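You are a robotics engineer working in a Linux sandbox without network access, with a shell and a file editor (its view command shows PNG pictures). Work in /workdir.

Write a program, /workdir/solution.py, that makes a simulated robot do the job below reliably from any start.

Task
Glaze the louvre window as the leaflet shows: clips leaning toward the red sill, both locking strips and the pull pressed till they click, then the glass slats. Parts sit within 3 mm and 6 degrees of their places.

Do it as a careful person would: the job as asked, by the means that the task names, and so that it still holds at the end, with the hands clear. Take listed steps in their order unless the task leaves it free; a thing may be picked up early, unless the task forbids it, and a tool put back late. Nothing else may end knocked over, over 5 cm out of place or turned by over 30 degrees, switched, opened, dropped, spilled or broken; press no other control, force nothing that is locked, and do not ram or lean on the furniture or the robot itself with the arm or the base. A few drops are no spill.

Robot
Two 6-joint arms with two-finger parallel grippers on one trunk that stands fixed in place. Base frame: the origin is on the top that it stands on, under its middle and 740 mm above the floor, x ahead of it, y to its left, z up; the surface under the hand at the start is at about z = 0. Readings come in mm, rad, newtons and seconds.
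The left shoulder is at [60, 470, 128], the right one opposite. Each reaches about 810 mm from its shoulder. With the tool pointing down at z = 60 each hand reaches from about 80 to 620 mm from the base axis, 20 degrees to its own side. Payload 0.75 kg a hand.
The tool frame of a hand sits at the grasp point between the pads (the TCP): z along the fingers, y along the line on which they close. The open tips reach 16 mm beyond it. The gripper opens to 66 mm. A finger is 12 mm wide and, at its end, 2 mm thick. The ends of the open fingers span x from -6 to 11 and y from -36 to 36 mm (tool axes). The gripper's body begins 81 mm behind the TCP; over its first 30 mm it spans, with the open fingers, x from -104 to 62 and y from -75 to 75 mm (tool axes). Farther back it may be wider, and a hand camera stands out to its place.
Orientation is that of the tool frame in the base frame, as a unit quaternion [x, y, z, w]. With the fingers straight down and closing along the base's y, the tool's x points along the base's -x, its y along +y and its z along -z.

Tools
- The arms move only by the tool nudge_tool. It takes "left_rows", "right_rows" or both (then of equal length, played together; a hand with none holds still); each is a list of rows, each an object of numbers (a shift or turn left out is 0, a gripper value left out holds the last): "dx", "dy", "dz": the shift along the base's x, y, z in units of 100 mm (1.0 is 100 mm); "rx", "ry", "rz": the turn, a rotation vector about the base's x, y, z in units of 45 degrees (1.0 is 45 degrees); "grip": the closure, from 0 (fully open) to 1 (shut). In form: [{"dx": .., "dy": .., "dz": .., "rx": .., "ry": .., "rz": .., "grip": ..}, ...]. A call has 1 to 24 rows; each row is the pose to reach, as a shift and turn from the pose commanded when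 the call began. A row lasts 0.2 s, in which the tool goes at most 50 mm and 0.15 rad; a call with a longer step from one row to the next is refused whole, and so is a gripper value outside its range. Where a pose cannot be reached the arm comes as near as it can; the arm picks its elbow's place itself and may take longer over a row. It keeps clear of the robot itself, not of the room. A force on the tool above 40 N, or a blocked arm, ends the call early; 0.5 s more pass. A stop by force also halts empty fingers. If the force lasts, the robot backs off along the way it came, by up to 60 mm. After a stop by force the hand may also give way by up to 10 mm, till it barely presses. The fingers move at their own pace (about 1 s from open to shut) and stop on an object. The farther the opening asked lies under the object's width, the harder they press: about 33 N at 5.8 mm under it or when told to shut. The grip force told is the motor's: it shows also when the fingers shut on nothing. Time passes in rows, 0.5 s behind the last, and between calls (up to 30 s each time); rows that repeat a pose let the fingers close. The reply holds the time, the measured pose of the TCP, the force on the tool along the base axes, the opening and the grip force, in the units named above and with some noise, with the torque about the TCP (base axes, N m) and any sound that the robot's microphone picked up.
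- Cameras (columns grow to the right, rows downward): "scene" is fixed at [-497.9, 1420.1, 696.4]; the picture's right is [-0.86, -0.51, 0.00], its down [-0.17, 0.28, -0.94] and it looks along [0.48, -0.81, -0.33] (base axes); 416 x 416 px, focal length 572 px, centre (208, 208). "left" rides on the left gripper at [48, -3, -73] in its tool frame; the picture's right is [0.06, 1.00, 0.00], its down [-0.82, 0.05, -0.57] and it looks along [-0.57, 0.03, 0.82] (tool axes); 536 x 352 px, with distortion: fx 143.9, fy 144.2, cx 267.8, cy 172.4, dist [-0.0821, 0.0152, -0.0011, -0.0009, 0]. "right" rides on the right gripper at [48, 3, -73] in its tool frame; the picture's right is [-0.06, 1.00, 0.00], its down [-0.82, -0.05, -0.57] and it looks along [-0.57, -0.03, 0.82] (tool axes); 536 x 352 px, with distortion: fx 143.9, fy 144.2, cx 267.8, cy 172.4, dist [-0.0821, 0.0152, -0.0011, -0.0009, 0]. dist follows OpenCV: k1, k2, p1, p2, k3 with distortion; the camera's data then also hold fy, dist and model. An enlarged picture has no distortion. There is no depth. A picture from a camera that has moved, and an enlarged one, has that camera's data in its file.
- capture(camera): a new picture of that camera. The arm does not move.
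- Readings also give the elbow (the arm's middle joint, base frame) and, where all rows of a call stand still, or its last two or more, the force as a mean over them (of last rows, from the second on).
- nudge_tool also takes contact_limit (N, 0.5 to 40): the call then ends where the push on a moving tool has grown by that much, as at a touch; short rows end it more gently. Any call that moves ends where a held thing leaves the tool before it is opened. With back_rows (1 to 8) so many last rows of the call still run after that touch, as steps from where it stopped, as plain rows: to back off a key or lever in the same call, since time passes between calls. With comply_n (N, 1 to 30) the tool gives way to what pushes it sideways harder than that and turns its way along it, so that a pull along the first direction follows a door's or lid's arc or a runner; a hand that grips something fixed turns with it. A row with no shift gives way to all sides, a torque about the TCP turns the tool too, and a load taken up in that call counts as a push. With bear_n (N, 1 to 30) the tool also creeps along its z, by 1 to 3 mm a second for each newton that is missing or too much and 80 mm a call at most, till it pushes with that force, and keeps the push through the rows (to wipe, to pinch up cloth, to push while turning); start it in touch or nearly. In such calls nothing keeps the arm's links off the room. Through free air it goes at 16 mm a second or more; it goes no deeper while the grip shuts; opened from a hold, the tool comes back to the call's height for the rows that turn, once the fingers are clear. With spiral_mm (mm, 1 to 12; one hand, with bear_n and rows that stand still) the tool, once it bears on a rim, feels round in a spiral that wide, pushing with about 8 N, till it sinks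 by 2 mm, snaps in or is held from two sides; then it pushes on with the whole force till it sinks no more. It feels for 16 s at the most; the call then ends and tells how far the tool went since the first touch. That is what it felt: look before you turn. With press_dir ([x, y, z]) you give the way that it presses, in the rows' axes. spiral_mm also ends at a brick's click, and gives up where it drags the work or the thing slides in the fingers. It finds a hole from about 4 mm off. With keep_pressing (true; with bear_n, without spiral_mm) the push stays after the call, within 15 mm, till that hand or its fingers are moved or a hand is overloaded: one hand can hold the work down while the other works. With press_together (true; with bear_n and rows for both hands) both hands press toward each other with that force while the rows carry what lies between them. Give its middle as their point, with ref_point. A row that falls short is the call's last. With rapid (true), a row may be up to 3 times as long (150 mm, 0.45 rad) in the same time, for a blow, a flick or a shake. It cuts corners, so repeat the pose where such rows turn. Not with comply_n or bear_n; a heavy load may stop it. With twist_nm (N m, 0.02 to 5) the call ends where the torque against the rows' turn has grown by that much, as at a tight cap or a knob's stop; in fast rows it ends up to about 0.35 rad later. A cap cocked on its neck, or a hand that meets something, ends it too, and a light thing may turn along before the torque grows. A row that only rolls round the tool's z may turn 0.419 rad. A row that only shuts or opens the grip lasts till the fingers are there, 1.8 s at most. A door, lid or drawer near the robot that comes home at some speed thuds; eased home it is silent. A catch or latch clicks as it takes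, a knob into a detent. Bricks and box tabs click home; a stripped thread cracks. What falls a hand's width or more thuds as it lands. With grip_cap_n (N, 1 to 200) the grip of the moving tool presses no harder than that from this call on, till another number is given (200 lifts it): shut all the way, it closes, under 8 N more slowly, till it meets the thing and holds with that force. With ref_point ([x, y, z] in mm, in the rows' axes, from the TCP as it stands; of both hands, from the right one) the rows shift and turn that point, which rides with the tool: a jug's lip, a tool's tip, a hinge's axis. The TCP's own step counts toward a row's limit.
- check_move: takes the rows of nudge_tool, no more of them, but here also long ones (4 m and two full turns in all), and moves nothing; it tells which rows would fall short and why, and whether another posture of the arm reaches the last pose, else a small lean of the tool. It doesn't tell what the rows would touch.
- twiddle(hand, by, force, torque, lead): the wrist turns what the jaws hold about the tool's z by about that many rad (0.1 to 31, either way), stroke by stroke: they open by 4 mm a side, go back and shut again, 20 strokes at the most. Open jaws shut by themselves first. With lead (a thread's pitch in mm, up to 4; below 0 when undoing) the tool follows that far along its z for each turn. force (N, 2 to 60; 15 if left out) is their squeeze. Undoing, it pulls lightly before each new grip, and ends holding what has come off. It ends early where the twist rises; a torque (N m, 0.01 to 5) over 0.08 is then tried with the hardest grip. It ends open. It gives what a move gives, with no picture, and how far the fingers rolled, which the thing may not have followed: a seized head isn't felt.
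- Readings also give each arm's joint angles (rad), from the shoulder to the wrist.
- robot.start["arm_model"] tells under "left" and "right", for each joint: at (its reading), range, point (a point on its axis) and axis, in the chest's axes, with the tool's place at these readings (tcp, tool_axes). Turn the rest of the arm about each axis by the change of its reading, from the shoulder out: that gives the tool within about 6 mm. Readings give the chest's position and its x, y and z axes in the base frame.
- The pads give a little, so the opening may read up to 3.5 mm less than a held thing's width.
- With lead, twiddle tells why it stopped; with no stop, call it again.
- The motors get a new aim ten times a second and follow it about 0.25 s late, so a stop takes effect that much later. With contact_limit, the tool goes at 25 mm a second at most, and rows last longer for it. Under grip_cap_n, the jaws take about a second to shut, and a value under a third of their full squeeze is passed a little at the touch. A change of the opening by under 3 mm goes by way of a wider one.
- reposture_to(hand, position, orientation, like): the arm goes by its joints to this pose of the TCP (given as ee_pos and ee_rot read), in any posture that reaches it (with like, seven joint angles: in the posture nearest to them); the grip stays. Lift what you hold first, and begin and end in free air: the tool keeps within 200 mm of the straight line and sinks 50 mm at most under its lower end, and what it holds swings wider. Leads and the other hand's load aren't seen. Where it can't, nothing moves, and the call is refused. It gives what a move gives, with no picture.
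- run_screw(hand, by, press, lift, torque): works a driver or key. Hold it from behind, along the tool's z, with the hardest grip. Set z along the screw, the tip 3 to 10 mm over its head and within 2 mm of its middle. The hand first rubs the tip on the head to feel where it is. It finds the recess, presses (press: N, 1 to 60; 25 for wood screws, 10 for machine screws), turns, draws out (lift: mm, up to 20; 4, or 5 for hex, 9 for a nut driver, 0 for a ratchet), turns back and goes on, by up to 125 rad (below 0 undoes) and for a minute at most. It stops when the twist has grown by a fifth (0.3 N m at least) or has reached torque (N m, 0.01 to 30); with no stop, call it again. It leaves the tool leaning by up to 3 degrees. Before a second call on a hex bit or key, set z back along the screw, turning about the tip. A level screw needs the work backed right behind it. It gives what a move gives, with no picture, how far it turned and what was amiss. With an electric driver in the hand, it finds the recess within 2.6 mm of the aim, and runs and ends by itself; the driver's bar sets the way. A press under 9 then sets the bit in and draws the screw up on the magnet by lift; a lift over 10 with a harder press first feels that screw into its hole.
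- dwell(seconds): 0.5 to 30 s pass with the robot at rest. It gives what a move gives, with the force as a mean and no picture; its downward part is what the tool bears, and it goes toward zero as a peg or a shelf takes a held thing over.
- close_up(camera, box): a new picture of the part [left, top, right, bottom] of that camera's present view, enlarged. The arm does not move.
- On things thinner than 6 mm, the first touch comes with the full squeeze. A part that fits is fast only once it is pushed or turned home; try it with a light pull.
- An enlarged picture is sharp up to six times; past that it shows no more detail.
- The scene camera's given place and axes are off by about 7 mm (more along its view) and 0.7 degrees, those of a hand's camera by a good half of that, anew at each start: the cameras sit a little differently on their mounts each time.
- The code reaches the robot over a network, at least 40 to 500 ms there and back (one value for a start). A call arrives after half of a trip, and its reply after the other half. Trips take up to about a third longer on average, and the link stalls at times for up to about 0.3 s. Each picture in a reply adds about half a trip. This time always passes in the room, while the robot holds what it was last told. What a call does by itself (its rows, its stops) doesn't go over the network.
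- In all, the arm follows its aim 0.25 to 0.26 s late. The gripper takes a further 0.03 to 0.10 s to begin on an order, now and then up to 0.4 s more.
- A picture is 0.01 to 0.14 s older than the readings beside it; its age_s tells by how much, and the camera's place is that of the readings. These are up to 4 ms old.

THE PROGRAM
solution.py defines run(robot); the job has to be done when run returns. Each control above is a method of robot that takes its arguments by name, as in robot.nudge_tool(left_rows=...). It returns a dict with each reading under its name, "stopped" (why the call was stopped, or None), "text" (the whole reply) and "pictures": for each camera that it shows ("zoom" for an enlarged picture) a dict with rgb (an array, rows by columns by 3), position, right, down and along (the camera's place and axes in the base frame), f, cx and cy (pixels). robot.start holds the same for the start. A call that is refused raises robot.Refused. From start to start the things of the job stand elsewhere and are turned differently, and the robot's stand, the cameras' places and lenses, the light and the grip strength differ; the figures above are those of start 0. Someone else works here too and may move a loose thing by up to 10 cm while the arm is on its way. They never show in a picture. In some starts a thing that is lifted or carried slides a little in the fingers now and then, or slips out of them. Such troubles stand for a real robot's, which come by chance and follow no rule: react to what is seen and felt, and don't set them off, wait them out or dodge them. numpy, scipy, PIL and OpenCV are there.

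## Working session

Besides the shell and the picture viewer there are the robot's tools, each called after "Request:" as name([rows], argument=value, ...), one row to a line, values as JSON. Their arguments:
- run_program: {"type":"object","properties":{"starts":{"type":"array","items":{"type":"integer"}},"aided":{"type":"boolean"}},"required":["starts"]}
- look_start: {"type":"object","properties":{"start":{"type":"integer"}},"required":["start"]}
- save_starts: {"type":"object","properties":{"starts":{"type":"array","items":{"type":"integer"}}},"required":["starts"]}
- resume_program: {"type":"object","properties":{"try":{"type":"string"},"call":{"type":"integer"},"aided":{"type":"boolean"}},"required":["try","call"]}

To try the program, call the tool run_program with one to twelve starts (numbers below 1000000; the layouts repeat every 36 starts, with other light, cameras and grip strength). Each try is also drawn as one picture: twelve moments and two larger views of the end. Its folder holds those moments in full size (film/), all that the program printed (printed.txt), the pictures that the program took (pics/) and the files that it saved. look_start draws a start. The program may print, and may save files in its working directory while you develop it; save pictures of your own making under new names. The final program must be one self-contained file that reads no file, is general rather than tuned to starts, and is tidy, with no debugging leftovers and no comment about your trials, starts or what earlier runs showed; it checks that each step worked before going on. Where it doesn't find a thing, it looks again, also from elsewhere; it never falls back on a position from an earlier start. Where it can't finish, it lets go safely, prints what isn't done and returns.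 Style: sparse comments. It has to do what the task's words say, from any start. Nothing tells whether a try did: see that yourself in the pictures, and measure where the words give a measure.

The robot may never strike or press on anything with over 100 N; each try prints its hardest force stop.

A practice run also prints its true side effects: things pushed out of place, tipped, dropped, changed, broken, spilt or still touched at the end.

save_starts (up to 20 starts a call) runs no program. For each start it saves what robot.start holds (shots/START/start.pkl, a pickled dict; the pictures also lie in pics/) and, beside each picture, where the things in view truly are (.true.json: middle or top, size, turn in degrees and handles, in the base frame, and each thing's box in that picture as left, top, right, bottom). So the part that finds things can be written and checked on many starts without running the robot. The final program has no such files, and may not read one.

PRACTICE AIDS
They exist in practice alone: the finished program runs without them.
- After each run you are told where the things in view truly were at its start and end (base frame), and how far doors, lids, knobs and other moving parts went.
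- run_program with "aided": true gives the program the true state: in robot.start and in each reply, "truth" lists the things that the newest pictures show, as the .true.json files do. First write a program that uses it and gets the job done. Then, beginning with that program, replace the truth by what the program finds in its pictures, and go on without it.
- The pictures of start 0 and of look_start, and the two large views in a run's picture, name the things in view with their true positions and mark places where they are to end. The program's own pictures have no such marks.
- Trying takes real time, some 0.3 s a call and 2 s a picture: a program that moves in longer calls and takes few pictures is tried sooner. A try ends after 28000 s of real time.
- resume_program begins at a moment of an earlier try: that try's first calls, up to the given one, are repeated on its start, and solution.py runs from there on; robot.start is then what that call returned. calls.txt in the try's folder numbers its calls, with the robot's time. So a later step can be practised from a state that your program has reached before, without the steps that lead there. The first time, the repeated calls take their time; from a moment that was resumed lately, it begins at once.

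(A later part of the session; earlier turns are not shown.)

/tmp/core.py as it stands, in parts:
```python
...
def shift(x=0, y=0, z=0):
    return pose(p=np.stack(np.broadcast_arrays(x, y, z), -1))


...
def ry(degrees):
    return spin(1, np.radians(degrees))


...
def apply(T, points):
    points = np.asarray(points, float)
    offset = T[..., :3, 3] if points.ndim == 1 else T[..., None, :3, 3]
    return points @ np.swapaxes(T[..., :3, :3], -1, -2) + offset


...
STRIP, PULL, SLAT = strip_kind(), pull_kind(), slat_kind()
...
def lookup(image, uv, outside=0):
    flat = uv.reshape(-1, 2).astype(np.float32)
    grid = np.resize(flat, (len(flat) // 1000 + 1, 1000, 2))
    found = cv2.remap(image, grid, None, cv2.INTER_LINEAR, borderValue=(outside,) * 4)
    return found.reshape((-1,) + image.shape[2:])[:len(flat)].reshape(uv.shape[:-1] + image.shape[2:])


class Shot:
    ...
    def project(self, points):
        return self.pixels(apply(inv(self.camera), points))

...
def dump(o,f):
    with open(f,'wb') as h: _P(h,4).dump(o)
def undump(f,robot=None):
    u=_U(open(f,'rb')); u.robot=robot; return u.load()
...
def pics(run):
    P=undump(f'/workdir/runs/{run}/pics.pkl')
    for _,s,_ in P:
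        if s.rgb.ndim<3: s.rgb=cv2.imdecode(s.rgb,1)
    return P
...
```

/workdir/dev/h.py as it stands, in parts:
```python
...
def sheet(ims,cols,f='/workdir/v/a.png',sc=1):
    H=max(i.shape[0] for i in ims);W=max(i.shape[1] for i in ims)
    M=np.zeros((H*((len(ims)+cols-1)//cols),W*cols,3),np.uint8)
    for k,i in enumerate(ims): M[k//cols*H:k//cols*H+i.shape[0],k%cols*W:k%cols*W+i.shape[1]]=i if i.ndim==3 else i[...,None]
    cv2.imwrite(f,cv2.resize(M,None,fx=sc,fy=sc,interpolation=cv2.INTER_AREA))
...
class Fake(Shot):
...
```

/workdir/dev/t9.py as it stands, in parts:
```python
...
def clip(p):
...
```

```bash
cd /workdir/dev && OMP_NUM_THREADS=1 python3 pv.py 027_start123 3 1 84 85 86 87 88 89 90 91 92; cat ../src/c_kinds.py; grep -n "STRIP\|PEG" ../src/b_shapes.py
```

```text
130 9


# ---------------------------------------------------------------- the parts

PAD, FINGERTIP = np.array([3.45, 0, 11]), np.array([3.45, 0, 16])


def pinches(closing, centres, width, cost=0., angles=range(0, 360, 15), depth=0):
    """Rows (pose of the part in the tool's frame, width, cost) for pinches along one axis of closing."""
    return [(shift(*PAD) @ shift(z=-depth) @ rz(flip) @ ry(a) @ inv(closing) @ shift(*-np.array(centre, float)), width, cost)
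            for centre in centres for a in angles for flip in (0, 180)]


class Kind:
    """A sort of part: its shape, its symmetries, the ways to hold it, and the tips that enter first.

    A bar-like part has a spine: its axes, its half length and its cross section. seat is how it
    settles in its place. A part that clicks has buttons: the spots on which to press it.
    """

    def __init__(self, name, solid, mass, grips, turns, tips, travel, spine=None, seat=np.eye(4), buttons=()):
        self.name, self.solid, self.mass, self.turns = name, solid, mass, np.array(turns)
        self.tips, self.travel, self.long = np.array(tips, float), travel, len(tips) > 1
        self.spine, self.seat, self.buttons, self.aloft = spine, seat, buttons, max(travel + 40, 80)
        cloud = RNG.uniform(solid.low, solid.high, (12000, 3))
        cloud = cloud[solid.distance(cloud) < 0]
        self.centre = cloud.mean(0)
        centres = [cloud[0]]
        gaps = norm(cloud - cloud[0], axis=1)
        while gaps.max() > 7 and len(centres) < 45:
            centres.append(cloud[gaps.argmax()])
            gaps = np.minimum(gaps, norm(cloud - centres[-1], axis=1))
        self.balls = np.c_[centres, np.full(len(centres), gaps.max() * .6)]
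        self.grips, self.widths, self.costs = self.usable(*map(np.array, zip(*grips)))
        self.views = unit(RNG.normal(size=(300, 3)))
        self.patches, self.areas = [], []
        for axes in axes_along(self.views):
            cells = np.round(cloud @ axes[:3, :2] / (solid.radius / 20)) @ [1, 1000]
            filled = np.sort(np.unique(cells, return_index=True)[1])
            self.patches.append(cloud[np.resize(RNG.permutation(filled), 130)])
            self.areas.append(len(filled))
        self.patches, self.areas = np.float32(self.patches), np.array(self.areas) / np.mean(self.areas)

    def usable(self, grips, widths, costs):
        """Those of the grips in which the open hand is clear of the part."""
        keep = np.zeros(len(grips), bool)
        for width in np.unique(widths):
            balls, k = hand_balls(width + 8), widths == width
            keep[k] = clearance(apply(inv(grips[k]), balls[:, :3]), balls[:, 3], [(self.solid, np.eye(4))], -999) > 1
        return grips[keep], widths[keep], costs[keep]

    def rough_grips(self, T, n=20000):
        """Random pinches from above across the spine of a part at T; it turns square as the fingers shut."""
        axes, half, section = self.spine
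        roll, along, shallow, skew = RNG.uniform((0, -1, 0, -.8), (2 * np.pi, 1, 3, .8), (n, 4)).T
        grips = (shift(*PAD) @ shift(z=shallow) @ spin(2, skew) @ ry(RNG.uniform(0, 360, n)) @ spin(2, roll)
                 @ shift(z=half * along) @ inv(axes))
        widths = abs(np.c_[np.sin(roll), np.cos(roll)]) @ section
        costs = (widths - min(section)) / 8 + shallow / 6 + along ** 2 / 2 + 2 * abs(grips[:, 2, :3] @ axes[:3, 2]) ** 4
        widths = np.round(widths / np.cos(skew) + 12 * abs(np.tan(skew)))
        k = (T @ inv(grips))[:, 2, 2] < -.5
        return self.usable(grips[k], widths[k], (costs + 4 * skew ** 2)[k])

    def apart(self, A, B):
        """How far (mm) the part's corners lie apart in two poses, symmetries aside."""
        corners = box(*zip(self.solid.low, self.solid.high))
        return norm(apply(A @ self.turns, corners) - apply(B, corners), axis=-1).max(-1).min()

    def doubt(self, mm, degrees):
        return spread(mm, degrees) * (1, 1, 1, 1, 1, 1 if len(self.turns) < 9 else 1e-3)


def clip_kind(colour, s):
    along = [apply(rx(30), (7.5 * s, 0, height)) for height in (14, 26, 38, 48, 58)]
    grips = (pinches(rx(30) @ rz(90), along[2:4], 15, angles=range(0, 360, 10))
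             + pinches(rx(30) @ rz(90), along[2:4], 15, 1, depth=-3.5) + pinches(rx(30), along[2:4], 14, 1.5, depth=-3.5)
             + pinches(rx(30) @ rz(90), [along[1], along[4]], 15, .5) + pinches(rx(30), along, 14, .8))
    return Kind(colour + ' clip', make_clip(s), .01, grips, [np.eye(4)], [(-8 * s, -8, -4)], 22,
                (rx(30) @ shift(7.5 * s, 0, 36), 30, (15, 14)), shift(0, .5, .3) @ rx(2) @ ry(1.2 * s) @ rz(-.7 * s))


def strip_kind():
    pegs = [lathe(((2, -8), (3, -6), (3, 1)), 12) + (0, y, 0) for y in (-PEG_Y, PEG_Y)]
    grips = pinches(rx(90), [(0, y, 6) for y in (0, 24)], 12, .5, (75, 90, 105, 255, 270, 285), 3)
    for y in range(0, 57, 7):
        grips += pinches(rz(90), [(0, y, 6)], 21, (y / 50) ** 2, range(0, 360, 10 if y else 15), -2)
    return Kind('strip', Solid([box((-10.2, 10.2), (-137.7, 137.7), (.3, 11.7))] + pegs, 2.5), .1, grips,
                rz([0, 180]), [(0, y, -8) for y in (-PEG_Y, PEG_Y)], 8,
                (shift(z=6) @ rx(90), 45, (20.4, 11.4)), buttons=[(0, y, 12) for y in (0, -105, 105)])


def pull_kind():
    profile = (((2.4, -9), (3.9, -7), (3.9, 1)), ((9, 0), (9, 3), (6, 6)), ((6, 6), (13, 13), (13, 22), (9, 26)))
    grips = (pinches(np.eye(4), [(0, 0, 17.5)], 26, angles=range(0, 181, 15))
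             + pinches(np.eye(4), [(0, 0, -4)], 7.8, 1.5, range(0, 46, 15)))
    return Kind('pull', Solid([lathe(part, 32) for part in profile], 1.5), .06, grips,
                rz(np.arange(0, 360, 15)), [(0, 0, -9)], 9, buttons=[(0, 0, 26)])


def slat_kind():
    grips = [grip for x in (0, 12, 24) for grip in pinches(np.eye(4), [(x, 0, 27)], 5, x / 12, range(130, 231, 10))]
    return Kind('slat', Solid([box((-116, 116), (-2.5, 2.5), (-45, 45))], 3), .26, grips,
                [np.eye(4), rx(180), ry(180), rz(180)], [(x, 0, -45) for x in (-116, 116)], 68)


WHITE, BLACK = clip_kind('white', 1), clip_kind('black', -1)
STRIP, PULL, SLAT = strip_kind(), pull_kind(), slat_kind()

# Where each part ends, in the frame's axes, in the leaflet's order.
PLACES = ([(kind, shift(119.7 * s, y + 8, 22)) for kind, s in ((WHITE, -1), (BLACK, 1)) for y in SLOT_Y]
          + [(STRIP, shift(STRIP_X * s, STRIP_Y, FRAME_TOP)) for s in (-1, 1)]
          + [(PULL, shift(*PULL_HOLE, FRAME_TOP))]
          + [(SLAT, shift(0, y + 8.5, 22.3) @ rx(32.2) @ shift(z=49)) for y in SLOT_Y[::-1]])
90:STRIP_X, STRIP_Y, PEG_Y = 134.4, 6, 120
108:        for y in (-PEG_Y, PEG_Y):
109:            marks += outline(3.2 * circle + (s * STRIP_X, STRIP_Y + y), FRAME_TOP)
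129:STRIP_RACK = Solid([box((85 * s, 95 * s), (-45, 45), (0, 14)) for s in (-1, 1)] + [box((-85, 85), (-5, 5), (0, 4))], 3)
```

View /workdir/v/a.png

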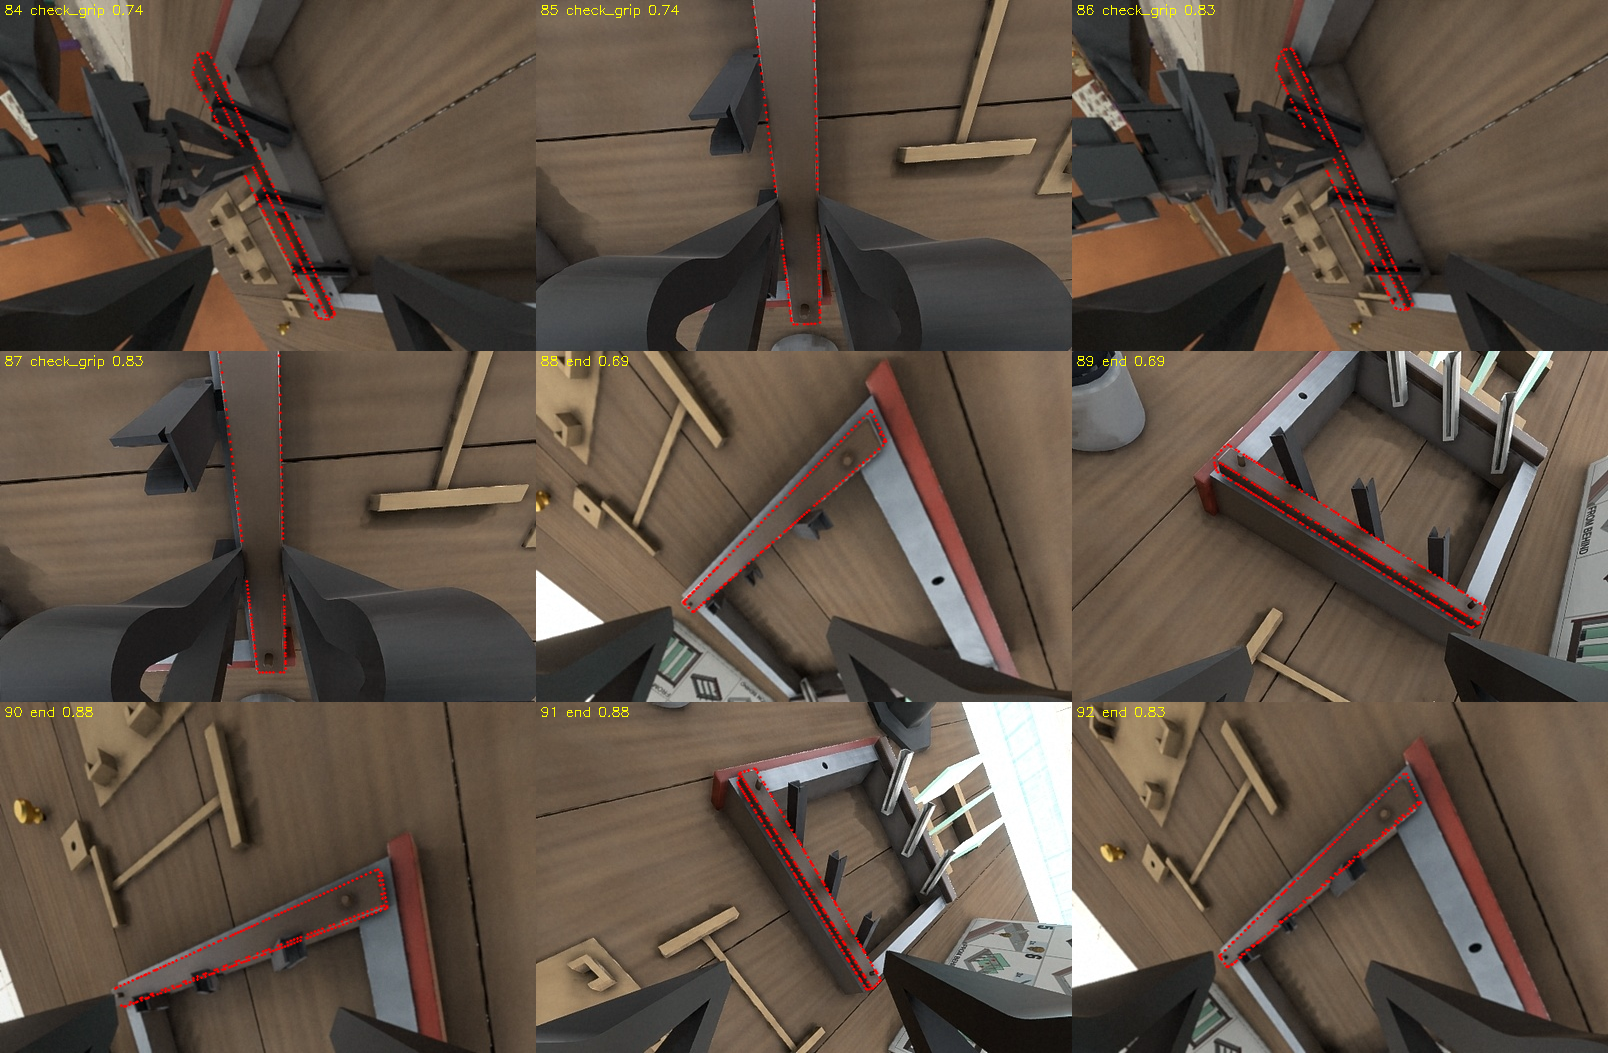

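```bash
cd /workdir && cat src/dz_find.py && cat src/d_vision.py
```

```text
# ---------------------------------------------------------------- finding things

GOOD_FIT, FAIR_FIT = .62, .5
LOW_THINGS = (TRAY, STRIP_RACK, PULL_RACK, SLAT_RACK)


def tall(bodies):
    return [body for body in bodies if body[0] not in LOW_THINGS]


def best_shots(shots, solid, T, bodies, count):
    """The shots that show most of a solid from nearest by."""
    points, scores = apply(T, solid.at[::1 + len(solid.at) // 60]), []
    for shot in shots:
        eye, seen = shot.camera[:3, 3], lookup(shot.free(), shot.project(points))
        for other, at in tall(bodies) + STANDS + [shot.other_hand()]:
            seen *= ~other.hides(apply(inv(at), points), apply(inv(at), eye))
        scores.append(seen.mean() ** 2 * unit(eye - points.mean(0))[2] / norm(eye - points.mean(0)))
    return [shots[k] for k in np.argsort(scores)[::-1][:count] if scores[k] >= .2 * max(scores)]


def spot_leaflet(shots, bodies):
    def band(z):
        def pattern(x, y):
            y = y - .577 * (z - 8)
            inside = (abs(x) < 200) & (abs(y - 25) < 20)
            return (share(inside) - .5 * share((abs(abs(x) - 240) < 20) & (abs(y - 25) < 20))
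                    - (z < 20) * share((abs(x) < 200) & (abs(y + 20) < 15)))
        return chart.of('paper', z), pattern

    chart = Chart(shots, 6, bodies)
    score, T = chart.match([band(8), band(120)], 290, np.arange(-165, -14, 3))
    views = best_shots(shots, BOARD, T, bodies, 5)
    return score, fit(BOARD, T, views, spread((8, 8, .1), (.1, .1, 2)), T, spread(1.5, .3), 'paper', bodies)[0]


def spot_holder(solid, shots, bodies):
    """Score and pose of the tray or of a rack."""
    chart = Chart(shots, 3, bodies)
    allowed = chart.table(20) * ~np.any([chart.within(other.radius * .8, T[:, 3]) for other, T in bodies
                                         if other in LOW_THINGS + (FRAME,)], 0)
    score, T = chart.spot(chart.of('tan', 4 if solid is TRAY else solid.high[2]), solid, allowed)
    doubt = spread((3, 3, .1), (.1, .1, 250 / solid.radius))
    return score, fit(solid, T, best_shots(shots, solid, T, bodies, 3), doubt, T, spread(1.5, .3), bodies=bodies)[0]


def spot_part(kind, shots, bodies, near):
    """Score and rough pose of the likeliest part of this kind that the bodies do not account for."""
    chart = Chart(shots, 3, tall(bodies), kind is not SLAT)
    allowed = chart.table(12 + kind.solid.radius / 4)
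    if near is not None:
        allowed = allowed * chart.within(220, near)
    if kind is SLAT:
        score, T = chart.spot(np.min([chart.of('slat', z) for z in (45, 68, 90)], 0), kind.solid, allowed, 24)
        return score, T @ shift(z=51)
    if kind is STRIP:
        score, T = chart.spot(chart.of('strip', 21), kind.solid, allowed)
        return score, T @ shift(z=9)
    image = chart.of('pull' if kind is PULL else 'grey', 14) * allowed
    if kind is not PULL:
        pale = cv2.GaussianBlur(chart.of('white', 14), (0, 0), 4) / (cv2.GaussianBlur(image, (0, 0), 4) + 1e-3)
        image = image * ((pale > .3) == (kind is WHITE))
    scores = cv2.GaussianBlur(np.float32(image), (0, 0), kind.solid.radius / 3 / chart.cell)
    return scores.max(), shift(*chart.xy.reshape(-1, 2)[scores.argmax()], 13) @ shift(*-kind.centre)


def cover_search(kind, shots, centre, bodies):
    """Some poses near a centre in which the part's silhouette covers its colour, each with its score."""
    maps = []
    for shot in shots:
        image = 2 * shot.tint('pull' if kind is PULL else 'grey') - 1
        others = shot.silhouette(tall(bodies), 1) | shot.robot()
        maps.append(np.where(others, np.minimum(image, 0) / 2, image) * shot.free())
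    middle = shift(*kind.centre)

    def cover(T, blur):
        total = 0
        for shot, image in zip(shots, maps):
            view = np.float32(inv(shot.camera) @ T)
            k = (unit(apply(inv(view @ middle), np.zeros(3))) @ kind.views.T).argmax(-1)
            sigma = blur * shot.f / max(np.median(view[..., 2, 3]), 50)
            found = lookup(cv2.GaussianBlur(image, (0, 0), sigma), shot.pixels(apply(view, kind.patches[k])))
            total = total + found.mean(-1) * kind.areas[k]
        return total / len(shots)

    turns = Rotation.from_quat(RNG.normal(size=(4000, 4))).as_matrix()
    T = pose(turns, centre + RNG.normal(size=(4000, 3)) * 4) @ inv(middle)
    T = T[np.argsort(-cover(T, 3))[:60]]
    for scale in np.geomspace(1, .15, 12):
        steps = RNG.normal(size=(len(T), 16, 6)) * spread(4, 9) * scale * RNG.random((len(T), 16, 1))
        steps[:, 0] = 0
        tries = T[:, None] @ middle @ twist(steps) @ inv(middle)
        scores = cover(tries, .5 + 2 * scale)
        T, scores = tries[np.arange(len(T)), scores.argmax(1)], scores.max(1)
    chosen = []
    for k in np.argsort(-scores):
        if len(chosen) < 5 and scores[k] > scores.max() - .25 and all(kind.apart(T[k], other) > 9 for other, _ in chosen):
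            chosen.append((T[k], scores[k]))
    return chosen


def seek(kind, shots, rough, bodies):
    """Pose of a part that lies about here, in whatever way, and the quality of the fit."""
    doubt = kind.doubt(2, 4)
    if kind is SLAT:
        guesses, doubt = [(rough, 0)], spread((6, 3, 2), (1.5, .7, 2))
    elif kind is STRIP:
        level = shift(*rough[:2, 3]) @ spin(2, np.arctan2(-rough[0, 1], rough[1, 1]))
        guesses = [(level @ shift(z=z) @ ry(roll) @ shift(z=-6), bonus)
                   for z, roll, bonus in ((20, 0, .04), (14, 0, .04), (6, 180, 0), (10, 90, -.06), (10, -90, -.06),
                                          (11, 45, -.06), (11, -45, -.06))]
        doubt = spread((2.5, 6, 2), (2, 1.5, 1.5))
    else:
        guesses = cover_search(kind, shots, apply(rough, kind.centre), bodies)
    results = []
    for slide in (0, 18, -18, 36, -36, 54, -54) if kind.long else (0,):
        for guess, bonus in guesses:
            guess = guess @ shift(*slide * unit(kind.tips[-1] - kind.tips[0]))
            T, quality, _ = fit(kind.solid, guess, shots, doubt, loose=spread(1.2, .25), bodies=bodies)
            sunk = max(0, -apply(T, kind.solid.corners)[:, 2].min() - 3)
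            results.append((quality + bonus / 2 - .02 * sunk, T, quality))
        _, T, quality = max(results, key=lambda result: result[0])
        if not .25 < quality < GOOD_FIT + .08:
            break
        guesses = [(T, 0)] if slide == 0 else guesses
    return T, quality


def find_part(kind, shots, bodies, near=None):
    """Pose of one more part of this kind, or None."""
    best, tried = (.45, None), []
    for _ in range(3):
        score, rough = spot_part(kind, shots, bodies + tried, near)
        if score < .15:
            break
        T, quality = seek(kind, best_shots(shots, kind.solid, rough, bodies, 3), rough, bodies)
        LOG('   find', kind.name, '%.2f %.2f' % (score, quality), apply(T, kind.solid.middle).round())
        best = max(best, (quality, T), key=lambda found: found[0])
        if quality > GOOD_FIT:
            break
        tried.append((Solid([box(*zip(kind.solid.low - 8, kind.solid.high + 8))]), rough))
    return best[1]


# ---------------------------------------------------------------- pictures

def ramp(value, zero, one):
    return np.clip((value - zero) / (one - zero), 0, 1)


# Colour classes, from lightness, blueness and greenness as logarithms relative to the table.
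TINTS = {
    'top': lambda light, blue, green: ramp(blue, .35, .48) * ramp(green, .05, .02) * ramp(light, -.35, -.1),
    'red': lambda light, blue, green: ramp(green, -.1, -.2),
    'grey': lambda light, blue, green: ramp(blue, .12, .36) * ramp(green, .09, .05),
    'white': lambda light, blue, green: ramp(blue, .12, .32) * ramp(green, .09, .05) * ramp(light, -.25, .15),
    'paper': lambda light, blue, green: ramp(blue, .12, .3) * ramp(light, 1, .7),
    'wood': lambda light, blue, green: ramp(abs(blue), .14, .08),
    'pull': lambda light, blue, green: ramp(green - .3 * blue, .13, .22) * ramp(blue, 0, -.15),
    'slat': lambda light, blue, green: ramp(blue, .15, .3) * ramp(light + 10 * green, .5, .9),
    'strip': lambda light, blue, green: ramp(blue - 2 * green, 0, .16) * ramp(blue, .34, .22) * ramp(green, -.14, -.08),
    'tan': lambda light, blue, green: ramp(3 * green - blue, .06, .18) * ramp(blue, -.5, -.35) * ramp(light, -.4, .1),
    'dark': lambda light, blue, green: ramp(light, .6, -1.2),
}


def lookup(image, uv, outside=0):
    flat = uv.reshape(-1, 2).astype(np.float32)
    grid = np.resize(flat, (len(flat) // 1000 + 1, 1000, 2))
    found = cv2.remap(image, grid, None, cv2.INTER_LINEAR, borderValue=(outside,) * 4)
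    return found.reshape((-1,) + image.shape[2:])[:len(flat)].reshape(uv.shape[:-1] + image.shape[2:])


class Shot:
    """An enlarged picture of a hand's camera, with the joint values at that moment."""

    def __init__(self, arm, picture, q):
        self.arm, self.q, self.width = arm, q, arm.width
        self.rgb, self.f = picture['rgb'], float(picture['f'])
        self.centre = np.array([picture['cx'], picture['cy']]) - .5
        self.size = np.array(self.rgb.shape[1::-1])
        self.other = arm.other.q, arm.other.width
        self.cache = {}
        self.place()

    def place(self):
        self.camera = self.arm.tool(self.q) @ self.arm.mount
        self.cache.clear()

    def pixels(self, seen):
        return np.clip(self.centre + self.f * seen[..., :2] / np.maximum(seen[..., 2:], 1e-3), -2e4, 2e4)

    def project(self, points):
        return self.pixels(apply(inv(self.camera), points))

    def rays(self, uv):
        uv = (np.asarray(uv, float) - self.centre) / self.f
        return unit(np.concatenate([uv, np.ones_like(uv[..., :1])], -1)) @ self.camera[:3, :3].T

    def on_plane(self, uv, z):
        rays = self.rays(uv)
        return self.camera[:3, 3] + rays * (z - self.camera[2, 3]) / np.minimum(rays[..., 2:], -1e-3)

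    def silhouette(self, bodies, grow=0):
        mask = np.zeros(self.size[::-1], np.uint8)
        for solid, T in bodies:
            T = inv(self.camera) @ T
            for piece in solid.pieces:
                seen = apply(T, piece)
                front, back = seen[seen[:, 2] > 10], seen[seen[:, 2] <= 10]
                if len(front):
                    cuts = front + (back[:, None] - front) * ((front[:, 2] - 10) / (front[:, 2] - back[:, None, 2]))[..., None]
                    uv = self.pixels(np.r_[front, cuts.reshape(-1, 3)])
                    cv2.fillConvexPoly(mask, cv2.convexHull(np.int32(uv * 8)), 1, shift=3)
        return cv2.dilate(mask, np.ones((2 * grow + 1,) * 2, np.uint8)) > 0

    def free(self):
        """1 where the camera's own hand is not in the way."""
        if 'free' not in self.cache:
            hand = hand_solid(round(self.width)), self.camera @ inv(self.arm.mount)
            self.cache['free'] = np.float32(~self.silhouette([hand], 2))
        return self.cache['free']

    def other_hand(self):
        return hand_solid(round(self.other[1])), self.arm.other.tool(self.other[0])

    def robot(self):
        """Where the arms, their feet and the camera's pole show."""
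        if 'robot' not in self.cache:
            mask = np.uint8(self.silhouette([self.other_hand()] + STANDS, 2))
            for arm, q, last in ((self.arm, self.q, 9), (self.arm.other, self.other[0], None)):
                centres, radii = arm.balls(q)
                for centre, radius in zip(apply(inv(self.camera), centres[:last]), radii):
                    if centre[2] > radius:
                        uv = self.pixels(centre + radius * SPHERE)
                        cv2.fillConvexPoly(mask, cv2.convexHull(np.int32(uv)), 1)
            self.cache['robot'] = mask > 0
        return self.cache['robot']

    def smooth(self):
        if 'smooth' not in self.cache:
            self.cache['smooth'] = cv2.GaussianBlur(np.float32(self.rgb), (0, 0), .8)
        return self.cache['smooth']

    def tint(self, name):
        if name not in self.cache:
            r, g, b = cv2.split(np.log(self.smooth() + 3) - np.float32(np.log(self.arm.table + 3)))
            self.cache[name] = np.uint8(255 * TINTS[name](g, b - r, g - (r + b) / 2))
        return self.cache[name] / np.float32(255)


def table_colour(shots):
    pixels = np.concatenate([shot.smooth()[:200:3, ::3].reshape(-1, 3) for shot in shots]) + 3
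    tone = np.log(pixels)
    chroma = np.c_[tone[:, 0] - tone[:, 2], 3 * tone[:, 1] - 1.5 * (tone[:, 0] + tone[:, 2])]
    keep = (abs(chroma[:, 0] - .42) < .22) & (abs(pixels[:, 1] - 95) < 60)
    for reach in (.15, .1, .07):
        middle = np.median(chroma[keep], 0)
        keep = (norm(chroma - middle, axis=1) < reach) & (abs(pixels[:, 1] - 95) < 60)
    red, green = middle[0] / 2, middle[1] / 3
    return np.median(pixels[keep, 1]) * np.exp([red - green, 0, -red - green]) - 3


# ---------------------------------------------------------------- fitting shapes to edges

def edge_samples(solid, T, shot, camera, bodies, outer):
    """Edge points of the solid that the shot shows, their pixels and the edge normals there."""
    eye = apply(inv(T), camera[:3, 3])
    facing = [((eye - solid.at) * n).sum(1) > 0 for n in solid.normals]
    rim = facing[0] != facing[1]
    k = np.flatnonzero(rim if outer else rim | (facing[0] & solid.sharp))
    view = inv(camera) @ T
    seen = apply(view, solid.at[k])
    uv, outward = shot.pixels(seen), unit(solid.normals[0] + solid.normals[1])[k]
    along = unit(shot.pixels(apply(view, solid.at[k] + .1 * solid.tangent[k])) - uv)
    normal = along[:, ::-1] * (1, -1)
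    normal *= np.where(((shot.pixels(apply(view, solid.at[k] + .1 * outward)) - uv) * normal).sum(1) < 0, -1, 1)[:, None]
    keep = np.flatnonzero((lookup(shot.free(), uv) > .99) & (seen[:, 2] > 15))
    keep = keep[~solid.hides(solid.at[k[keep]] + .25 * outward[keep], eye)]
    cell = np.c_[uv[keep] // 4, np.arctan2(*normal[keep].T) // 1.6 + 4] @ [1e4, 10, 1]
    keep = keep[np.unique(cell, return_index=True)[1]]
    if outer:
        beyond = solid.at[k[keep]] + 1.5 * outward[keep]
        keep = keep[~solid.hides(beyond + 400 * unit(beyond - eye), eye)]
    for other, at in bodies + [shot.other_hand()]:
        keep = keep[~other.hides(apply(inv(at) @ T, solid.at[k[keep]] + .3 * outward[keep]), apply(inv(at), camera[:3, 3]))]
    return seen[keep], uv[keep], normal[keep]


def edge_peaks(shot, uv, normal, span, tint):
    """Offsets along each normal of the strongest edges, and their strengths."""
    step = max(.5, span / 20)
    offsets = np.arange(-span - 3 * step, span + 3.1 * step, step)
    line = uv[:, None] + offsets[:, None] * normal[:, None]
    side = (normal[:, ::-1] * (1, -1))[:, None] * max(1.3, step)
    image = shot.tint(tint) if tint else shot.smooth()
    profile = (lookup(image, line - side) + lookup(image, line) + lookup(image, line + side)) / 3
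    drop = profile[:, :-4] + profile[:, 1:-3] - profile[:, 3:-1] - profile[:, 4:]
    if tint:
        strength = drop / 1.2
    else:
        strength = norm(drop, axis=2) / (profile[:, 2:-2].mean(2) + 30) * 1.4
    free = lookup(shot.free(), line) > .99
    a, b, c = strength[:, :-2], strength[:, 1:-1], strength[:, 2:]
    peak = np.where((b >= a) & (b > c) & free[:, :-6] & free[:, 6:], b, 0).clip(0)
    place = offsets[3:-3] + step * .5 * (a - c) / np.minimum(a - 2 * b + c, -1e-6)
    best = np.argsort(-peak, 1)[:, :4]
    peak = np.take_along_axis(peak, best, 1)
    return np.where(peak > 0, np.take_along_axis(place, best, 1), 0), peak ** 2 / (peak ** 2 + .3 ** 2)


def fit(solid, T, shots, prior, pivot=None, loose=None, tint=None, bodies=(), starts=40):
    """Fit a solid's pose to the edges in the shots.

    prior holds the deviations (or the covariance) of the pose in the axes of pivot; loose those of
    the cameras. Returns the pose, its quality and its covariance. The quality is the share of the edges
    that were found, and less if those that fix some one direction were not.
    """
    pivot = T @ shift(*solid.middle) if pivot is None else pivot
    n = 6 + (0 if loose is None else 6 * len(shots))
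    cov = np.diag(np.resize(np.ones(6) if loose is None else loose, n) ** 2)
    cov[:6, :6] = np.diag(prior ** 2) if prior.ndim == 1 else prior
    stiff, root, x, scale = np.linalg.inv(cov), np.linalg.cholesky(cov), np.zeros(n), 1.
    coarse, fine = bool(tint), 0
    while fine < 2:
        moved = pivot @ twist(x[:6])
        rows = []
        for i, shot in enumerate(shots):
            camera = shot.camera if loose is None else shot.camera @ twist(x[6 + 6 * i:][:6])
            seen, uv, normal = edge_samples(solid, moved @ inv(pivot) @ T, shot, camera, list(bodies), coarse)
            slope = np.c_[normal, -(normal * seen[:, :2]).sum(1) / seen[:, 2]] * shot.f / seen[:, 2:]
            view = inv(moved) @ camera
            J, local = np.zeros((len(uv), n)), slope @ view[:3, :3].T
            J[:, :6] = np.c_[slope @ (camera[:3, :3].T @ pivot[:3, :3]), np.cross(apply(view, seen), local)]
            if loose is not None:
                J[:, 6 + 6 * i:12 + 6 * i] = -np.c_[slope, np.cross(seen, slope)]
            rows.append((shot, uv, normal, J))
        J = np.concatenate([row[3] for row in rows])
        if len(J) < 12:
            return T, 0., cov[:6, :6]
        reach = 2.5 * scale * np.percentile(norm(J @ root, axis=1), 80)
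        span = float(np.clip(reach, 3, 60))
        peaks = [edge_peaks(shot, uv, normal, span, tint if coarse else None) for shot, uv, normal, _ in rows if len(uv)]
        place, strength = (np.concatenate(p).astype(np.float32) for p in zip(*peaks))
        k = slice(None, None, 1 + len(J) // 300 if span > 3 else 1)
        J, place, strength = J[k], place[k], strength[k]
        steps = RNG.normal(size=(starts if span > 3 else 1, n)) @ root.T * scale * span / max(reach, 3)
        steps[0] = 0
        products = (J[:, :, None] * J[:, None]).reshape(len(J), -1)
        for sigma in np.geomspace(span / 3.5, max(.55, span / 14), 7):
            miss = place - np.float32(steps @ J.T)[..., None]
            vote = strength * np.exp(np.maximum(miss * miss * np.float32(-.5 / sigma ** 2), -30))
            total = vote.sum(2)
            weight = .3 / (total + .3) / sigma ** 2
            info = ((total * weight) @ products).reshape(-1, n, n) + stiff
            score = .3 * np.log(total + .3).sum(1) - .5 * ((x + steps) @ stiff * (x + steps)).sum(1)
            pull = ((vote * miss).sum(2) * weight) @ J - (x + steps) @ stiff
            steps = steps + np.linalg.solve(info, pull[..., None])[..., 0]
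        best = score.argmax()
        x = x + steps[best]
        fine += span == 3 and not coarse
        scale *= .35
        coarse = coarse and span > 16
    miss = place - (J @ steps[best])[:, None]
    found, ways = ((abs(miss) < 1) & (strength > .12)).any(1), unit(J[:, :3])
    shares = np.linalg.eigvals(np.linalg.solve(*(ways.T * weight @ ways + 2 * np.eye(3) for weight in (1, found))))
    quality = min(found.mean(), shares.real.min() + .2)
    return pivot @ twist(x[:6]) @ inv(pivot) @ T, quality, np.linalg.inv((info[best] - stiff) / 4 + stiff)[:6, :6]


# ---------------------------------------------------------------- maps of the table

class Chart:
    """A level grid over the table, filled from shots wherever no known body is in the way."""

    def __init__(self, shots, cell, bodies=(), robot=True):
        self.shots, self.cell, self.levels = shots, cell, {}
        self.xy = np.stack(np.meshgrid(np.arange(-60., 780, cell), np.arange(-700., 660, cell)), -1)
        self.masks = [np.uint8(shot.free() * ~shot.silhouette(bodies, 2) * ~(shot.robot() & robot)) for shot in shots]

    def of(self, tint, z):
        """A colour class at this height; steep views count most."""
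        if z not in self.levels:
            points = np.float32(np.dstack([self.xy, np.full(self.xy.shape[:2], z)]))
            self.levels = {z: []}
            for shot, mask in zip(self.shots, self.masks):
                uv = np.float32(shot.project(points.reshape(-1, 3)).reshape(self.xy.shape))
                steep = np.float32(unit(shot.camera[:3, 3] - points)[..., 2])
                self.levels[z].append((uv, lookup(mask, uv) * steep ** 4 * (steep > .42)))
        total = sum(lookup(shot.tint(tint), uv) * weight for shot, (uv, weight) in zip(self.shots, self.levels[z]))
        return total / (sum(weight for _, weight in self.levels[z]) + 1e-3)

    def match(self, layers, reach, yaws, allowed=1):
        """Best score and pose for (image, pattern) layers; a pattern is a function of x and y."""
        n = int(reach / self.cell)
        x, y = np.meshgrid(*[np.arange(-n, n + 1) * self.cell] * 2)
        results = []
        for a in np.radians(yaws):
            u, v = x * np.cos(a) + y * np.sin(a), y * np.cos(a) - x * np.sin(a)
            scores = allowed * sum(cv2.filter2D(np.float32(image), -1, np.float32(pattern(u, v)),
                                                borderType=cv2.BORDER_CONSTANT) for image, pattern in layers)
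            results.append((scores.max(), shift(*self.xy.reshape(-1, 2)[scores.argmax()]) @ spin(2, a)))
        return max(results, key=lambda result: result[0])

    def spot(self, image, solid, allowed, ring=12):
        """Best score and pose for the solid's plan, filled in the image and with nothing round it."""
        def pattern(x, y):
            gap = np.min([np.maximum(abs(x - (a + A) / 2) - (A - a) / 2, abs(y - (b + B) / 2) - (B - b) / 2)
                          for (a, b, _), (A, B, _) in ((piece.min(0), piece.max(0)) for piece in solid.pieces)], 0)
            return share(gap < 0) - share(abs(gap - 3 - ring / 2) < ring / 2)

        return self.match([(image, pattern)], solid.radius + ring + 6, np.arange(0, 180, 400 / solid.radius), allowed)

    def within(self, reach, point):
        return norm(self.xy - point[:2], axis=2) < reach

    def table(self, margin):
        """1 within the table's outline, less a margin."""
        wood = cv2.morphologyEx(np.uint8(self.of('wood', 0) > .5), cv2.MORPH_OPEN, np.ones((7, 7), np.uint8))
        inside = np.zeros_like(wood)
        if wood.any():
            cv2.fillConvexPoly(inside, cv2.convexHull(cv2.findNonZero(wood)), 1)
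        return cv2.erode(inside, np.ones((2 * int(margin / self.cell) + 1,) * 2, np.uint8))


def share(mask):
    return mask / max(mask.sum(), 1)


def spot_frame(shots, yaws=np.arange(0, 360, 6)):
    """Score and rough pose of the frame, from its grey top and its red sill."""
    def top(x, y):
        edge = np.maximum(abs(x) - 134, abs(y - 6) - 129)
        return share(abs(edge) < 13) - .5 * share(abs(edge - 38) < 10) - .5 * share(abs(edge + 45) < 20)

    def sill(x, y):
        return .8 * share((abs(x) < 150) & (abs(y + 142) < 10))

    chart = Chart(shots, 6)
    return chart.match([(cv2.GaussianBlur(chart.of(tint, FRAME_TOP), (0, 0), 1), pattern)
                        for tint, pattern in (('top', top), ('red', sill))], 250, yaws)


def find_mount(arm, shots):
    """Where the camera truly sits, from the outline of the open fingers."""
    tip = [(x, y, 16) for x in (-1.5, 8.4) for y in (0, .8)]
    cuts = [[(x, y, z) for x in (-1.5 - .351 * (16 - z), 8.4 + .212 * (16 - z))
             for y in (.094 * (16 - z), .8 + .402 * (16 - z))] for z in (-18, -40)]
    pieces = [(np.array(p) + (0, shots[0].width / 2, 0)) * (1, s, 1) for p in (tip + cuts[0], cuts[0] + cuts[1])
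              for s in (-1, 1)]
    fingers = Solid(pieces, 1.5)
    near = fingers.at[:, 2] > -17
    fingers.at, fingers.tangent, fingers.sharp = fingers.at[near], fingers.tangent[near], np.zeros(near.sum(), bool)
    fingers.normals = [n[near] for n in fingers.normals]
    mean = copy(shots[0])
    mean.rgb = np.exp(np.mean([np.log(shot.rgb + 20.) for shot in shots], 0)) - 20
    mean.camera = shift(z=-2000) @ arm.given_mount
    mean.cache = {'free': np.ones(mean.size[::-1], np.float32)}
    T, quality, _ = fit(fingers, shift(z=-2000), [mean], spread((5, 4, 6), .15), mean.camera, tint='dark', starts=200)
    return inv(T) @ mean.camera, quality
```

```bash
cd /workdir/dev && ls -d ../runs/0[12]*/ | wc -l; ls ../runs/*/pics.pkl | wc -l; cat > u1.py <<'E'
from h import *
out=[]
for f in sorted(glob.glob('/workdir/runs/02[1-7]*/pics.pkl')):
    run=f.split('/')[-2]
    try: P=undump(f)
    except Exception as e: print(run,e); continue
    i=0
    while i<len(P):
        tag,s,b=P[i]
        if tag.startswith('seek') and b[0][0] is STRIP.solid and i+1<len(P) and P[i+1][0]==tag:
            out.append((run,i,float(tag.split()[1]),[P[i][1],P[i+1][1]],b[0][1])); i+=1
        i+=1
print(len(out))
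for run,i,q,shots,T in out:
    for s in shots:
        s.arm.rig=None; s.arm.way_out=None
dump([(r,i,q,[(s.rgb,s.f,s.centre,s.camera,s.arm.name,s.q,s.arm.mount,s.arm.table) for s in shots],T) for r,i,q,shots,T in out],'/workdir/dev/strips.pkl')
for run,i,q,shots,T in out: print(run,i,q,apply(T,(0,0,6)).round(),'tilt %.0f'%np.degrees(np.arccos(T[2,2])))
E
OMP_NUM_THREADS=1 python3 u1.py
```

```text
64
43
96
021_start44 74 0.9 [ 352. -110.   21.] tilt 0
022_start41 66 0.91 [303. -58.  20.] tilt 1
022_start41 78 0.81 [ 399. -109.   17.] tilt 2
022_start42 54 0.88 [361. -57.  20.] tilt 2
022_start42 68 0.93 [ 598. -218.   15.] tilt 3
022_start42 72 0.98 [ 428. -447.   15.] tilt 4
022_start46 82 0.97 [ 359. -209.   18.] tilt 1
022_start46 86 0.94 [157. -81.  14.] tilt 2
022_start46 90 0.83 [531. 427.  16.] tilt 1
022_start46 94 0.88 [494. 423.  14.] tilt 4
022_start46 98 0.94 [505. 342.  16.] tilt 2
022_start46 102 0.88 [518. 381.  15.] tilt 5
022_start46 106 0.89 [507. 351.  16.] tilt 1
022_start46 110 0.96 [492. 415.  16.] tilt 1
022_start46 116 0.13 [492. 411.  14.] tilt 1
022_start49 71 0.89 [ 359. -158.   20.] tilt 1
022_start49 87 0.92 [ 357. -104.   21.] tilt 4
022_start51 73 0.91 [ 349. -160.   21.] tilt 0
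022_start51 77 0.77 [ 461. -440.   18.] tilt 3
022_start51 81 0.92 [ 516. -418.   15.] tilt 1
022_start51 85 0.88 [ 455. -425.   16.] tilt 3
022_start51 89 0.92 [ 420. -444.   15.] tilt 2
022_start51 93 0.77 [ 482. -432.   16.] tilt 0
022_start51 97 0.86 [ 514. -438.   22.] tilt 1
022_start51 101 0.87 [ 472. -447.   18.] tilt 1
022_start51 105 0.92 [ 486. -448.   17.] tilt 1
022_start72 63 0.88 [ 355. -208.   21.] tilt 2
022_start72 75 0.91 [ 502. -496.   15.] tilt 1
024_start77 60 0.98 [302. -59.  21.] tilt 1
024_start77 70 0.93 [ 398. -109.   21.] tilt 2
024_start78 58 0.93 [361. -57.  18.] tilt 2
024_start78 68 0.94 [ 597. -218.   13.] tilt 2
024_start78 72 0.89 [ 402. -418.   12.] tilt 2
024_start82 73 0.95 [ 358. -261.   20.] tilt 2
024_start82 83 0.96 [ 357. -208.   18.] tilt 2
024_start83 89 0.88 [ 353. -307.   18.] tilt 1
024_start83 148 0.77 [ 355. -360.   21.] tilt 3
024_start84 81 0.93 [264. -94.  19.] tilt 2
024_start84 92 0.89 [ 366. -203.   18.] tilt 7
024_start84 96 0.56 [ 448. -446.   16.] tilt 2
024_start84 98 0.55 [ 426. -460.   10.] tilt 87
024_start84 100 0.8 [ 446. -464.   12.] tilt 94
024_start87 65 0.94 [ 350. -160.   18.] tilt 1
024_start87 79 0.94 [305. -52.   6.] tilt 179
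024_start87 83 0.97 [ 444. -470.   11.] tilt 1
024_start87 89 0.05 [ 443. -470.   14.] tilt 0
024_start87 91 0.86 [ 540. -491.    6.] tilt 178
024_start90 78 0.88 [299. -59.  19.] tilt 0
024_start90 184 0.92 [ 301. -112.   22.] tilt 1
024_start91 79 0.88 [ 146. -312.   13.] tilt 3
024_start99 69 0.94 [ 360. -160.   19.] tilt 2
024_start99 99 0.96 [ 361. -106.   21.] tilt 0
026_start90 0 0.91 [301. -58.  21.] tilt 2
026_start90 4 0.9 [ 300. -112.   22.] tilt 0
026_start90 15 0.87 [302. -57.  21.] tilt 2
027_start109 76 0.94 [304. -61.  19.] tilt 1
027_start109 90 0.97 [ 303. -116.   21.] tilt 0
027_start113 67 0.98 [303. -59.  19.] tilt 0
027_start113 77 0.96 [ 396. -110.   17.] tilt 3
027_start114 55 0.91 [360. -57.  19.] tilt 1
027_start114 66 0.98 [ 598. -216.   16.] tilt 3
027_start114 70 0.91 [ 526. -404.   14.] tilt 1
027_start114 74 0.97 [ 415. -419.   15.] tilt 1
027_start114 78 0.88 [ 424. -393.   18.] tilt 1
027_start114 82 0.98 [ 391. -403.   17.] tilt 0
027_start114 86 0.93 [ 533. -385.   20.] tilt 1
027_start118 59 0.91 [ 357. -261.   21.] tilt 1
027_start118 69 0.95 [ 357. -208.   20.] tilt 0
027_start119 66 0.85 [ 354. -359.   21.] tilt 2
027_start119 129 0.89 [ 353. -305.   19.] tilt 1
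027_start120 78 0.92 [265. -95.  20.] tilt 3
027_start120 88 0.93 [ 366. -205.   18.] tilt 6
027_start120 92 0.93 [ 436. -470.   16.] tilt 0
027_start123 65 0.9 [ 351. -159.   20.] tilt 1
027_start123 80 0.91 [303. -51.  10.] tilt 2
027_start123 94 0.0 [292.  -3.  20.] tilt 0
027_start123 96 0.58 [442.  80.  31.] tilt 2
027_start123 98 0.54 [447. 129.  15.] tilt 1
027_start123 100 0.57 [447. 139.   8.] tilt 44
027_start123 102 0.59 [447. 198.   7.] tilt 89
027_start123 104 0.46 [447. 260.  19.] tilt 3
027_start123 106 0.53 [447. 256.  10.] tilt 1
027_start123 108 0.57 [445. 104.   7.] tilt 49
027_start123 110 0.7 [437. 134.  24.] tilt 1
027_start123 116 0.8 [423. 121.   7.] tilt 177
027_start123 120 0.99 [423. 117.   5.] tilt 180
027_start123 126 0.51 [289. 505.  11.] tilt 4
027_start123 128 0.52 [291. 493.  16.] tilt 5
027_start126 74 0.96 [299. -59.  19.] tilt 2
027_start126 85 0.95 [ 300. -113.   19.] tilt 1
027_start126 89 0.97 [ 475. -407.   12.] tilt 4
027_start126 93 0.97 [ 458. -406.   14.] tilt 4
027_start127 64 0.95 [ 356. -112.   20.] tilt 1
027_start127 76 0.94 [ 148. -312.   14.] tilt 0
027_start135 73 0.88 [ 362. -161.   20.] tilt 0
027_start135 85 0.93 [ 362. -106.   19.] tilt 0
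```

```bash
cd /workdir/dev && cat > u2.py <<'E'
from h import *
D=undump('/workdir/dev/strips.pkl')
def mk(v):
    rgb,f,c,cam,name,q,mount,table=v
    return Fake((cv2.imdecode(rgb,1),f,c,cam,name,q,mount,table))
ims=[]
for run,i,q,vs,T in D:
    if q<.75 or abs(T[2,2])<.9: continue
    shots=[mk(v) for v in vs]
    U=T if T[2,2]>0 else T@shift(z=6)@ry(180)@shift(z=-6)
    row=[]
    for s in shots:
        for e in (-1,1):
            x,y=np.meshgrid(np.arange(-14,14,.5),np.arange(100,140,.5)*e)
            P=apply(U,np.dstack([x,y,np.full(x.shape,12.)]).reshape(-1,3))
            im=lookup(np.float32(s.rgb),s.project(P)).reshape(x.shape+(3,))[...,::-1]
            row.append(np.uint8(np.clip(im*1.6,0,255)))
    im=np.hstack(row).copy(); cv2.putText(im,'%s %d'%(run.replace('_start',' '),i),(0,10),0,.35,(0,255,255))
    ims.append(im)
sheet(ims,7)
print(len(ims), shots[0].size, shots[0].f)
E
OMP_NUM_THREADS=1 python3 u2.py; cat ../src/f_rig.py
```

```text
80 [536 351] 214.1


# ---------------------------------------------------------------- the robot and its calibration

# Per arm: joint offsets, joint flex, pose of its foot, and a rest that changes with the posture.
ARM_ERRORS = np.r_[.03, .025, .025, .05, .05, .05, .0008, .001, .005, .005, 1e-5, spread(3, .5), spread(.7, .17)]
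WIDE_BOX = (90, 0, 446, 234)


class Rig:
    """The robot, with a Kalman filter over the arms' errors and the places of the frame and the tray."""

    def __init__(self, robot):
        self.robot, self.reading = robot, robot.start
        self.arms = [Arm(self, 'left'), Arm(self, 'right')]
        self.cov, self.marks, self.clicks = None, [np.eye(4), np.eye(4)], 0
        self.lens = {name: {k: v for k, v in picture.items() if k != 'rgb'}
                     for name, picture in robot.start['pictures'].items()}

    def ask(self, tool, **arguments):
        try:
            reply = getattr(self.robot, tool)(**arguments)
        except self.robot.Refused as refusal:
            raise Trouble(f'{tool} was refused: {refusal}') from None
        heard = ' '.join(re.findall('heard:.*', reply['text']))
        self.clicks += heard.count('snap') + heard.count('click') - heard.count('pop')
        return reply

    def call(self, tool, **arguments):
        self.reading = self.ask(tool, **arguments)
        for arm in self.arms:
            arm.update()
        return self.reading

    def snap(self, arm, points=None, margin=8):
        """A picture of the wide view, or enlarged to hold these points."""
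        window = WIDE_BOX
        if points is not None:
            seen, lens = apply(inv(arm.tool() @ arm.mount), points), self.lens[arm.name]
            xy = np.clip(seen[:, :2] / np.maximum(seen[:, 2:], 1), -1.5, 1.5)
            r2 = (xy * xy).sum(1, keepdims=True)
            uv = xy * (1 + r2 * (lens['dist'][0] + r2 * lens['dist'][1])) * lens['f'] + (lens['cx'], lens['cy'])
            half = np.clip(np.ptp(uv, axis=0) / 2 + margin, (40, 26), (200, 130))
            middle = np.clip((uv.min(0) + uv.max(0)) / 2, half, (536, 352) - half)
            window = np.r_[middle - half, middle + half].round(1)
        picture = self.ask('close_up', camera=arm.name, box=[float(v) for v in window])['pictures']['zoom']
        return self.shot(arm, picture)

    def shot(self, arm, picture):
        R = Rotation.from_matrix(np.c_[picture['right'], picture['down'], picture['along']]).as_matrix()
        T = pose(R, picture['position']) @ inv(arm.given_mount)
        arm.camera_offsets.append(T[:3, 3] - forward(arm.side, arm.q)[:3, 3])
        arm.q = inverse(arm.side, shift(*-np.median(arm.camera_offsets, 0)) @ T)
        return Shot(arm, picture, arm.q)

    @property
    def frame(self):
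        return self.marks[0]

    def doubt(self, mm, degrees, anew=None, mark=0):
        k = slice(46 + 3 * mark, 49 + 3 * mark)
        if anew is not None:
            self.marks[mark] = anew
            self.cov[k], self.cov[:, k] = 0, 0
        self.cov[k, k] += np.diag([mm, mm, np.radians(degrees)]) ** 2

    def sight(self, shot, solid=FRAME, bodies=(), guess=None):
        """Fit the frame or the tray in a shot and learn from it; tells whether it was there."""
        arm, mark = shot.arm, int(solid is TRAY)
        first, place = 0 if arm.side > 0 else 23, self.marks[mark]
        own, rest = np.r_[first:first + 23, 46 + 3 * mark:49 + 3 * mark], slice(first + 17, first + 23)
        kept = np.exp(-abs(shot.q - arm.sighted) @ [3, 3, 3, 1.5, 1.5, 1])
        arm.sighted = shot.q
        arm.errors[17:] *= kept
        self.cov[rest] *= kept
        self.cov[:, rest] *= kept
        self.cov[rest, rest] += np.diag(ARM_ERRORS[17:] ** 2 * (1.02 - kept ** 2))
        shot.place()
        before = shot.camera

        def moved(T, change):
            return shift(change[..., 0], change[..., 1]) @ T @ spin(2, change[..., 2])

        def view(change):
            """How the thing would seem moved, about the camera, after this change of state."""
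            camera = arm.tool(shot.q, arm.errors + change[..., :23]) @ arm.mount
            return untwist(inv(camera) @ moved(place, change[..., 23:]) @ inv(place) @ before)

        H = view(np.eye(26) * 1e-5).T / 1e-5
        cross = self.cov[:, own] @ H.T
        expected = H @ cross[own]
        if guess is None:
            T, quality, left = fit(solid, place, [shot], expected, before, bodies=bodies)
        else:
            guess = fit(FRAME_FACE, guess, [shot], spread((8, 8, 12), 2.5), tint='top', bodies=bodies, starts=100)[0]
            T, quality, left = fit(solid, guess, [shot], spread(3, .6), bodies=bodies)
            left = adjoint(inv(before) @ guess @ shift(*solid.middle), left)
        measured, change = untwist(inv(before) @ T @ inv(place) @ before), np.zeros(len(self.cov))
        self.last = quality, measured, expected + left
        if quality < .58 or measured @ np.linalg.solve(expected + left, measured) > 45:
            return False
        gain = cross @ np.linalg.inv(expected if guess is None else expected + left)
        for _ in range(4):
            change = gain @ (measured - view(change[own]) + H @ change[own])
        self.cov -= gain @ (expected - left if guess is None else expected + left) @ gain.T
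        for k, each in enumerate(self.arms):
            each.errors = each.errors + change[23 * k:23 * k + 23]
        self.marks = [moved(T, step) for T, step in zip(self.marks, change[46:].reshape(2, 3))]
        shot.place()
        return True

    def calibrate(self, shots):
        """Camera mounts, the arms' errors and the frame's place from the first pictures."""
        self.cov = np.diag(np.r_[ARM_ERRORS, ARM_ERRORS, np.ones(6)] ** 2)
        for arm in self.arms:
            own = [shot for shot in shots if shot.arm is arm]
            arm.table, arm.errors = table_colour(own), np.zeros(23)
            arm.mount, quality = find_mount(arm, own)
            if quality < .5:
                arm.mount = arm.given_mount
                raise Trouble(f'the {arm.name} camera does not make out its fingers')
        for shot in shots:
            shot.place()
        score, frame = max((spot_frame([shot]) for shot in shots), key=lambda found: found[0])
        if score < .45:
            raise Trouble('the frame is not in sight')
        self.doubt(40, 8, frame)
        yaws = np.degrees(np.arctan2(frame[1, 0], frame[0, 0])) + np.arange(-12, 13, 4)
        spotted = sorted(((*spot_frame([shot], yaws), shot) for shot in shots), key=lambda found: -found[0])
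        used = []
        for score, guess, shot in spotted:
            before = shot.camera
            shot.place()
            guess = shot.camera @ inv(before) @ guess
            if score > .3 and norm(guess[:3, 3] - self.frame[:3, 3]) < 110 and self.sight(shot, guess=guess):
                used.append(shot)
        used += [shot for shot in shots if used and shot not in used and self.sight(shot)]
        if min(sum(shot.arm is arm for shot in used) for arm in self.arms) < 2:
            raise Trouble('the frame was not made out well enough')
```

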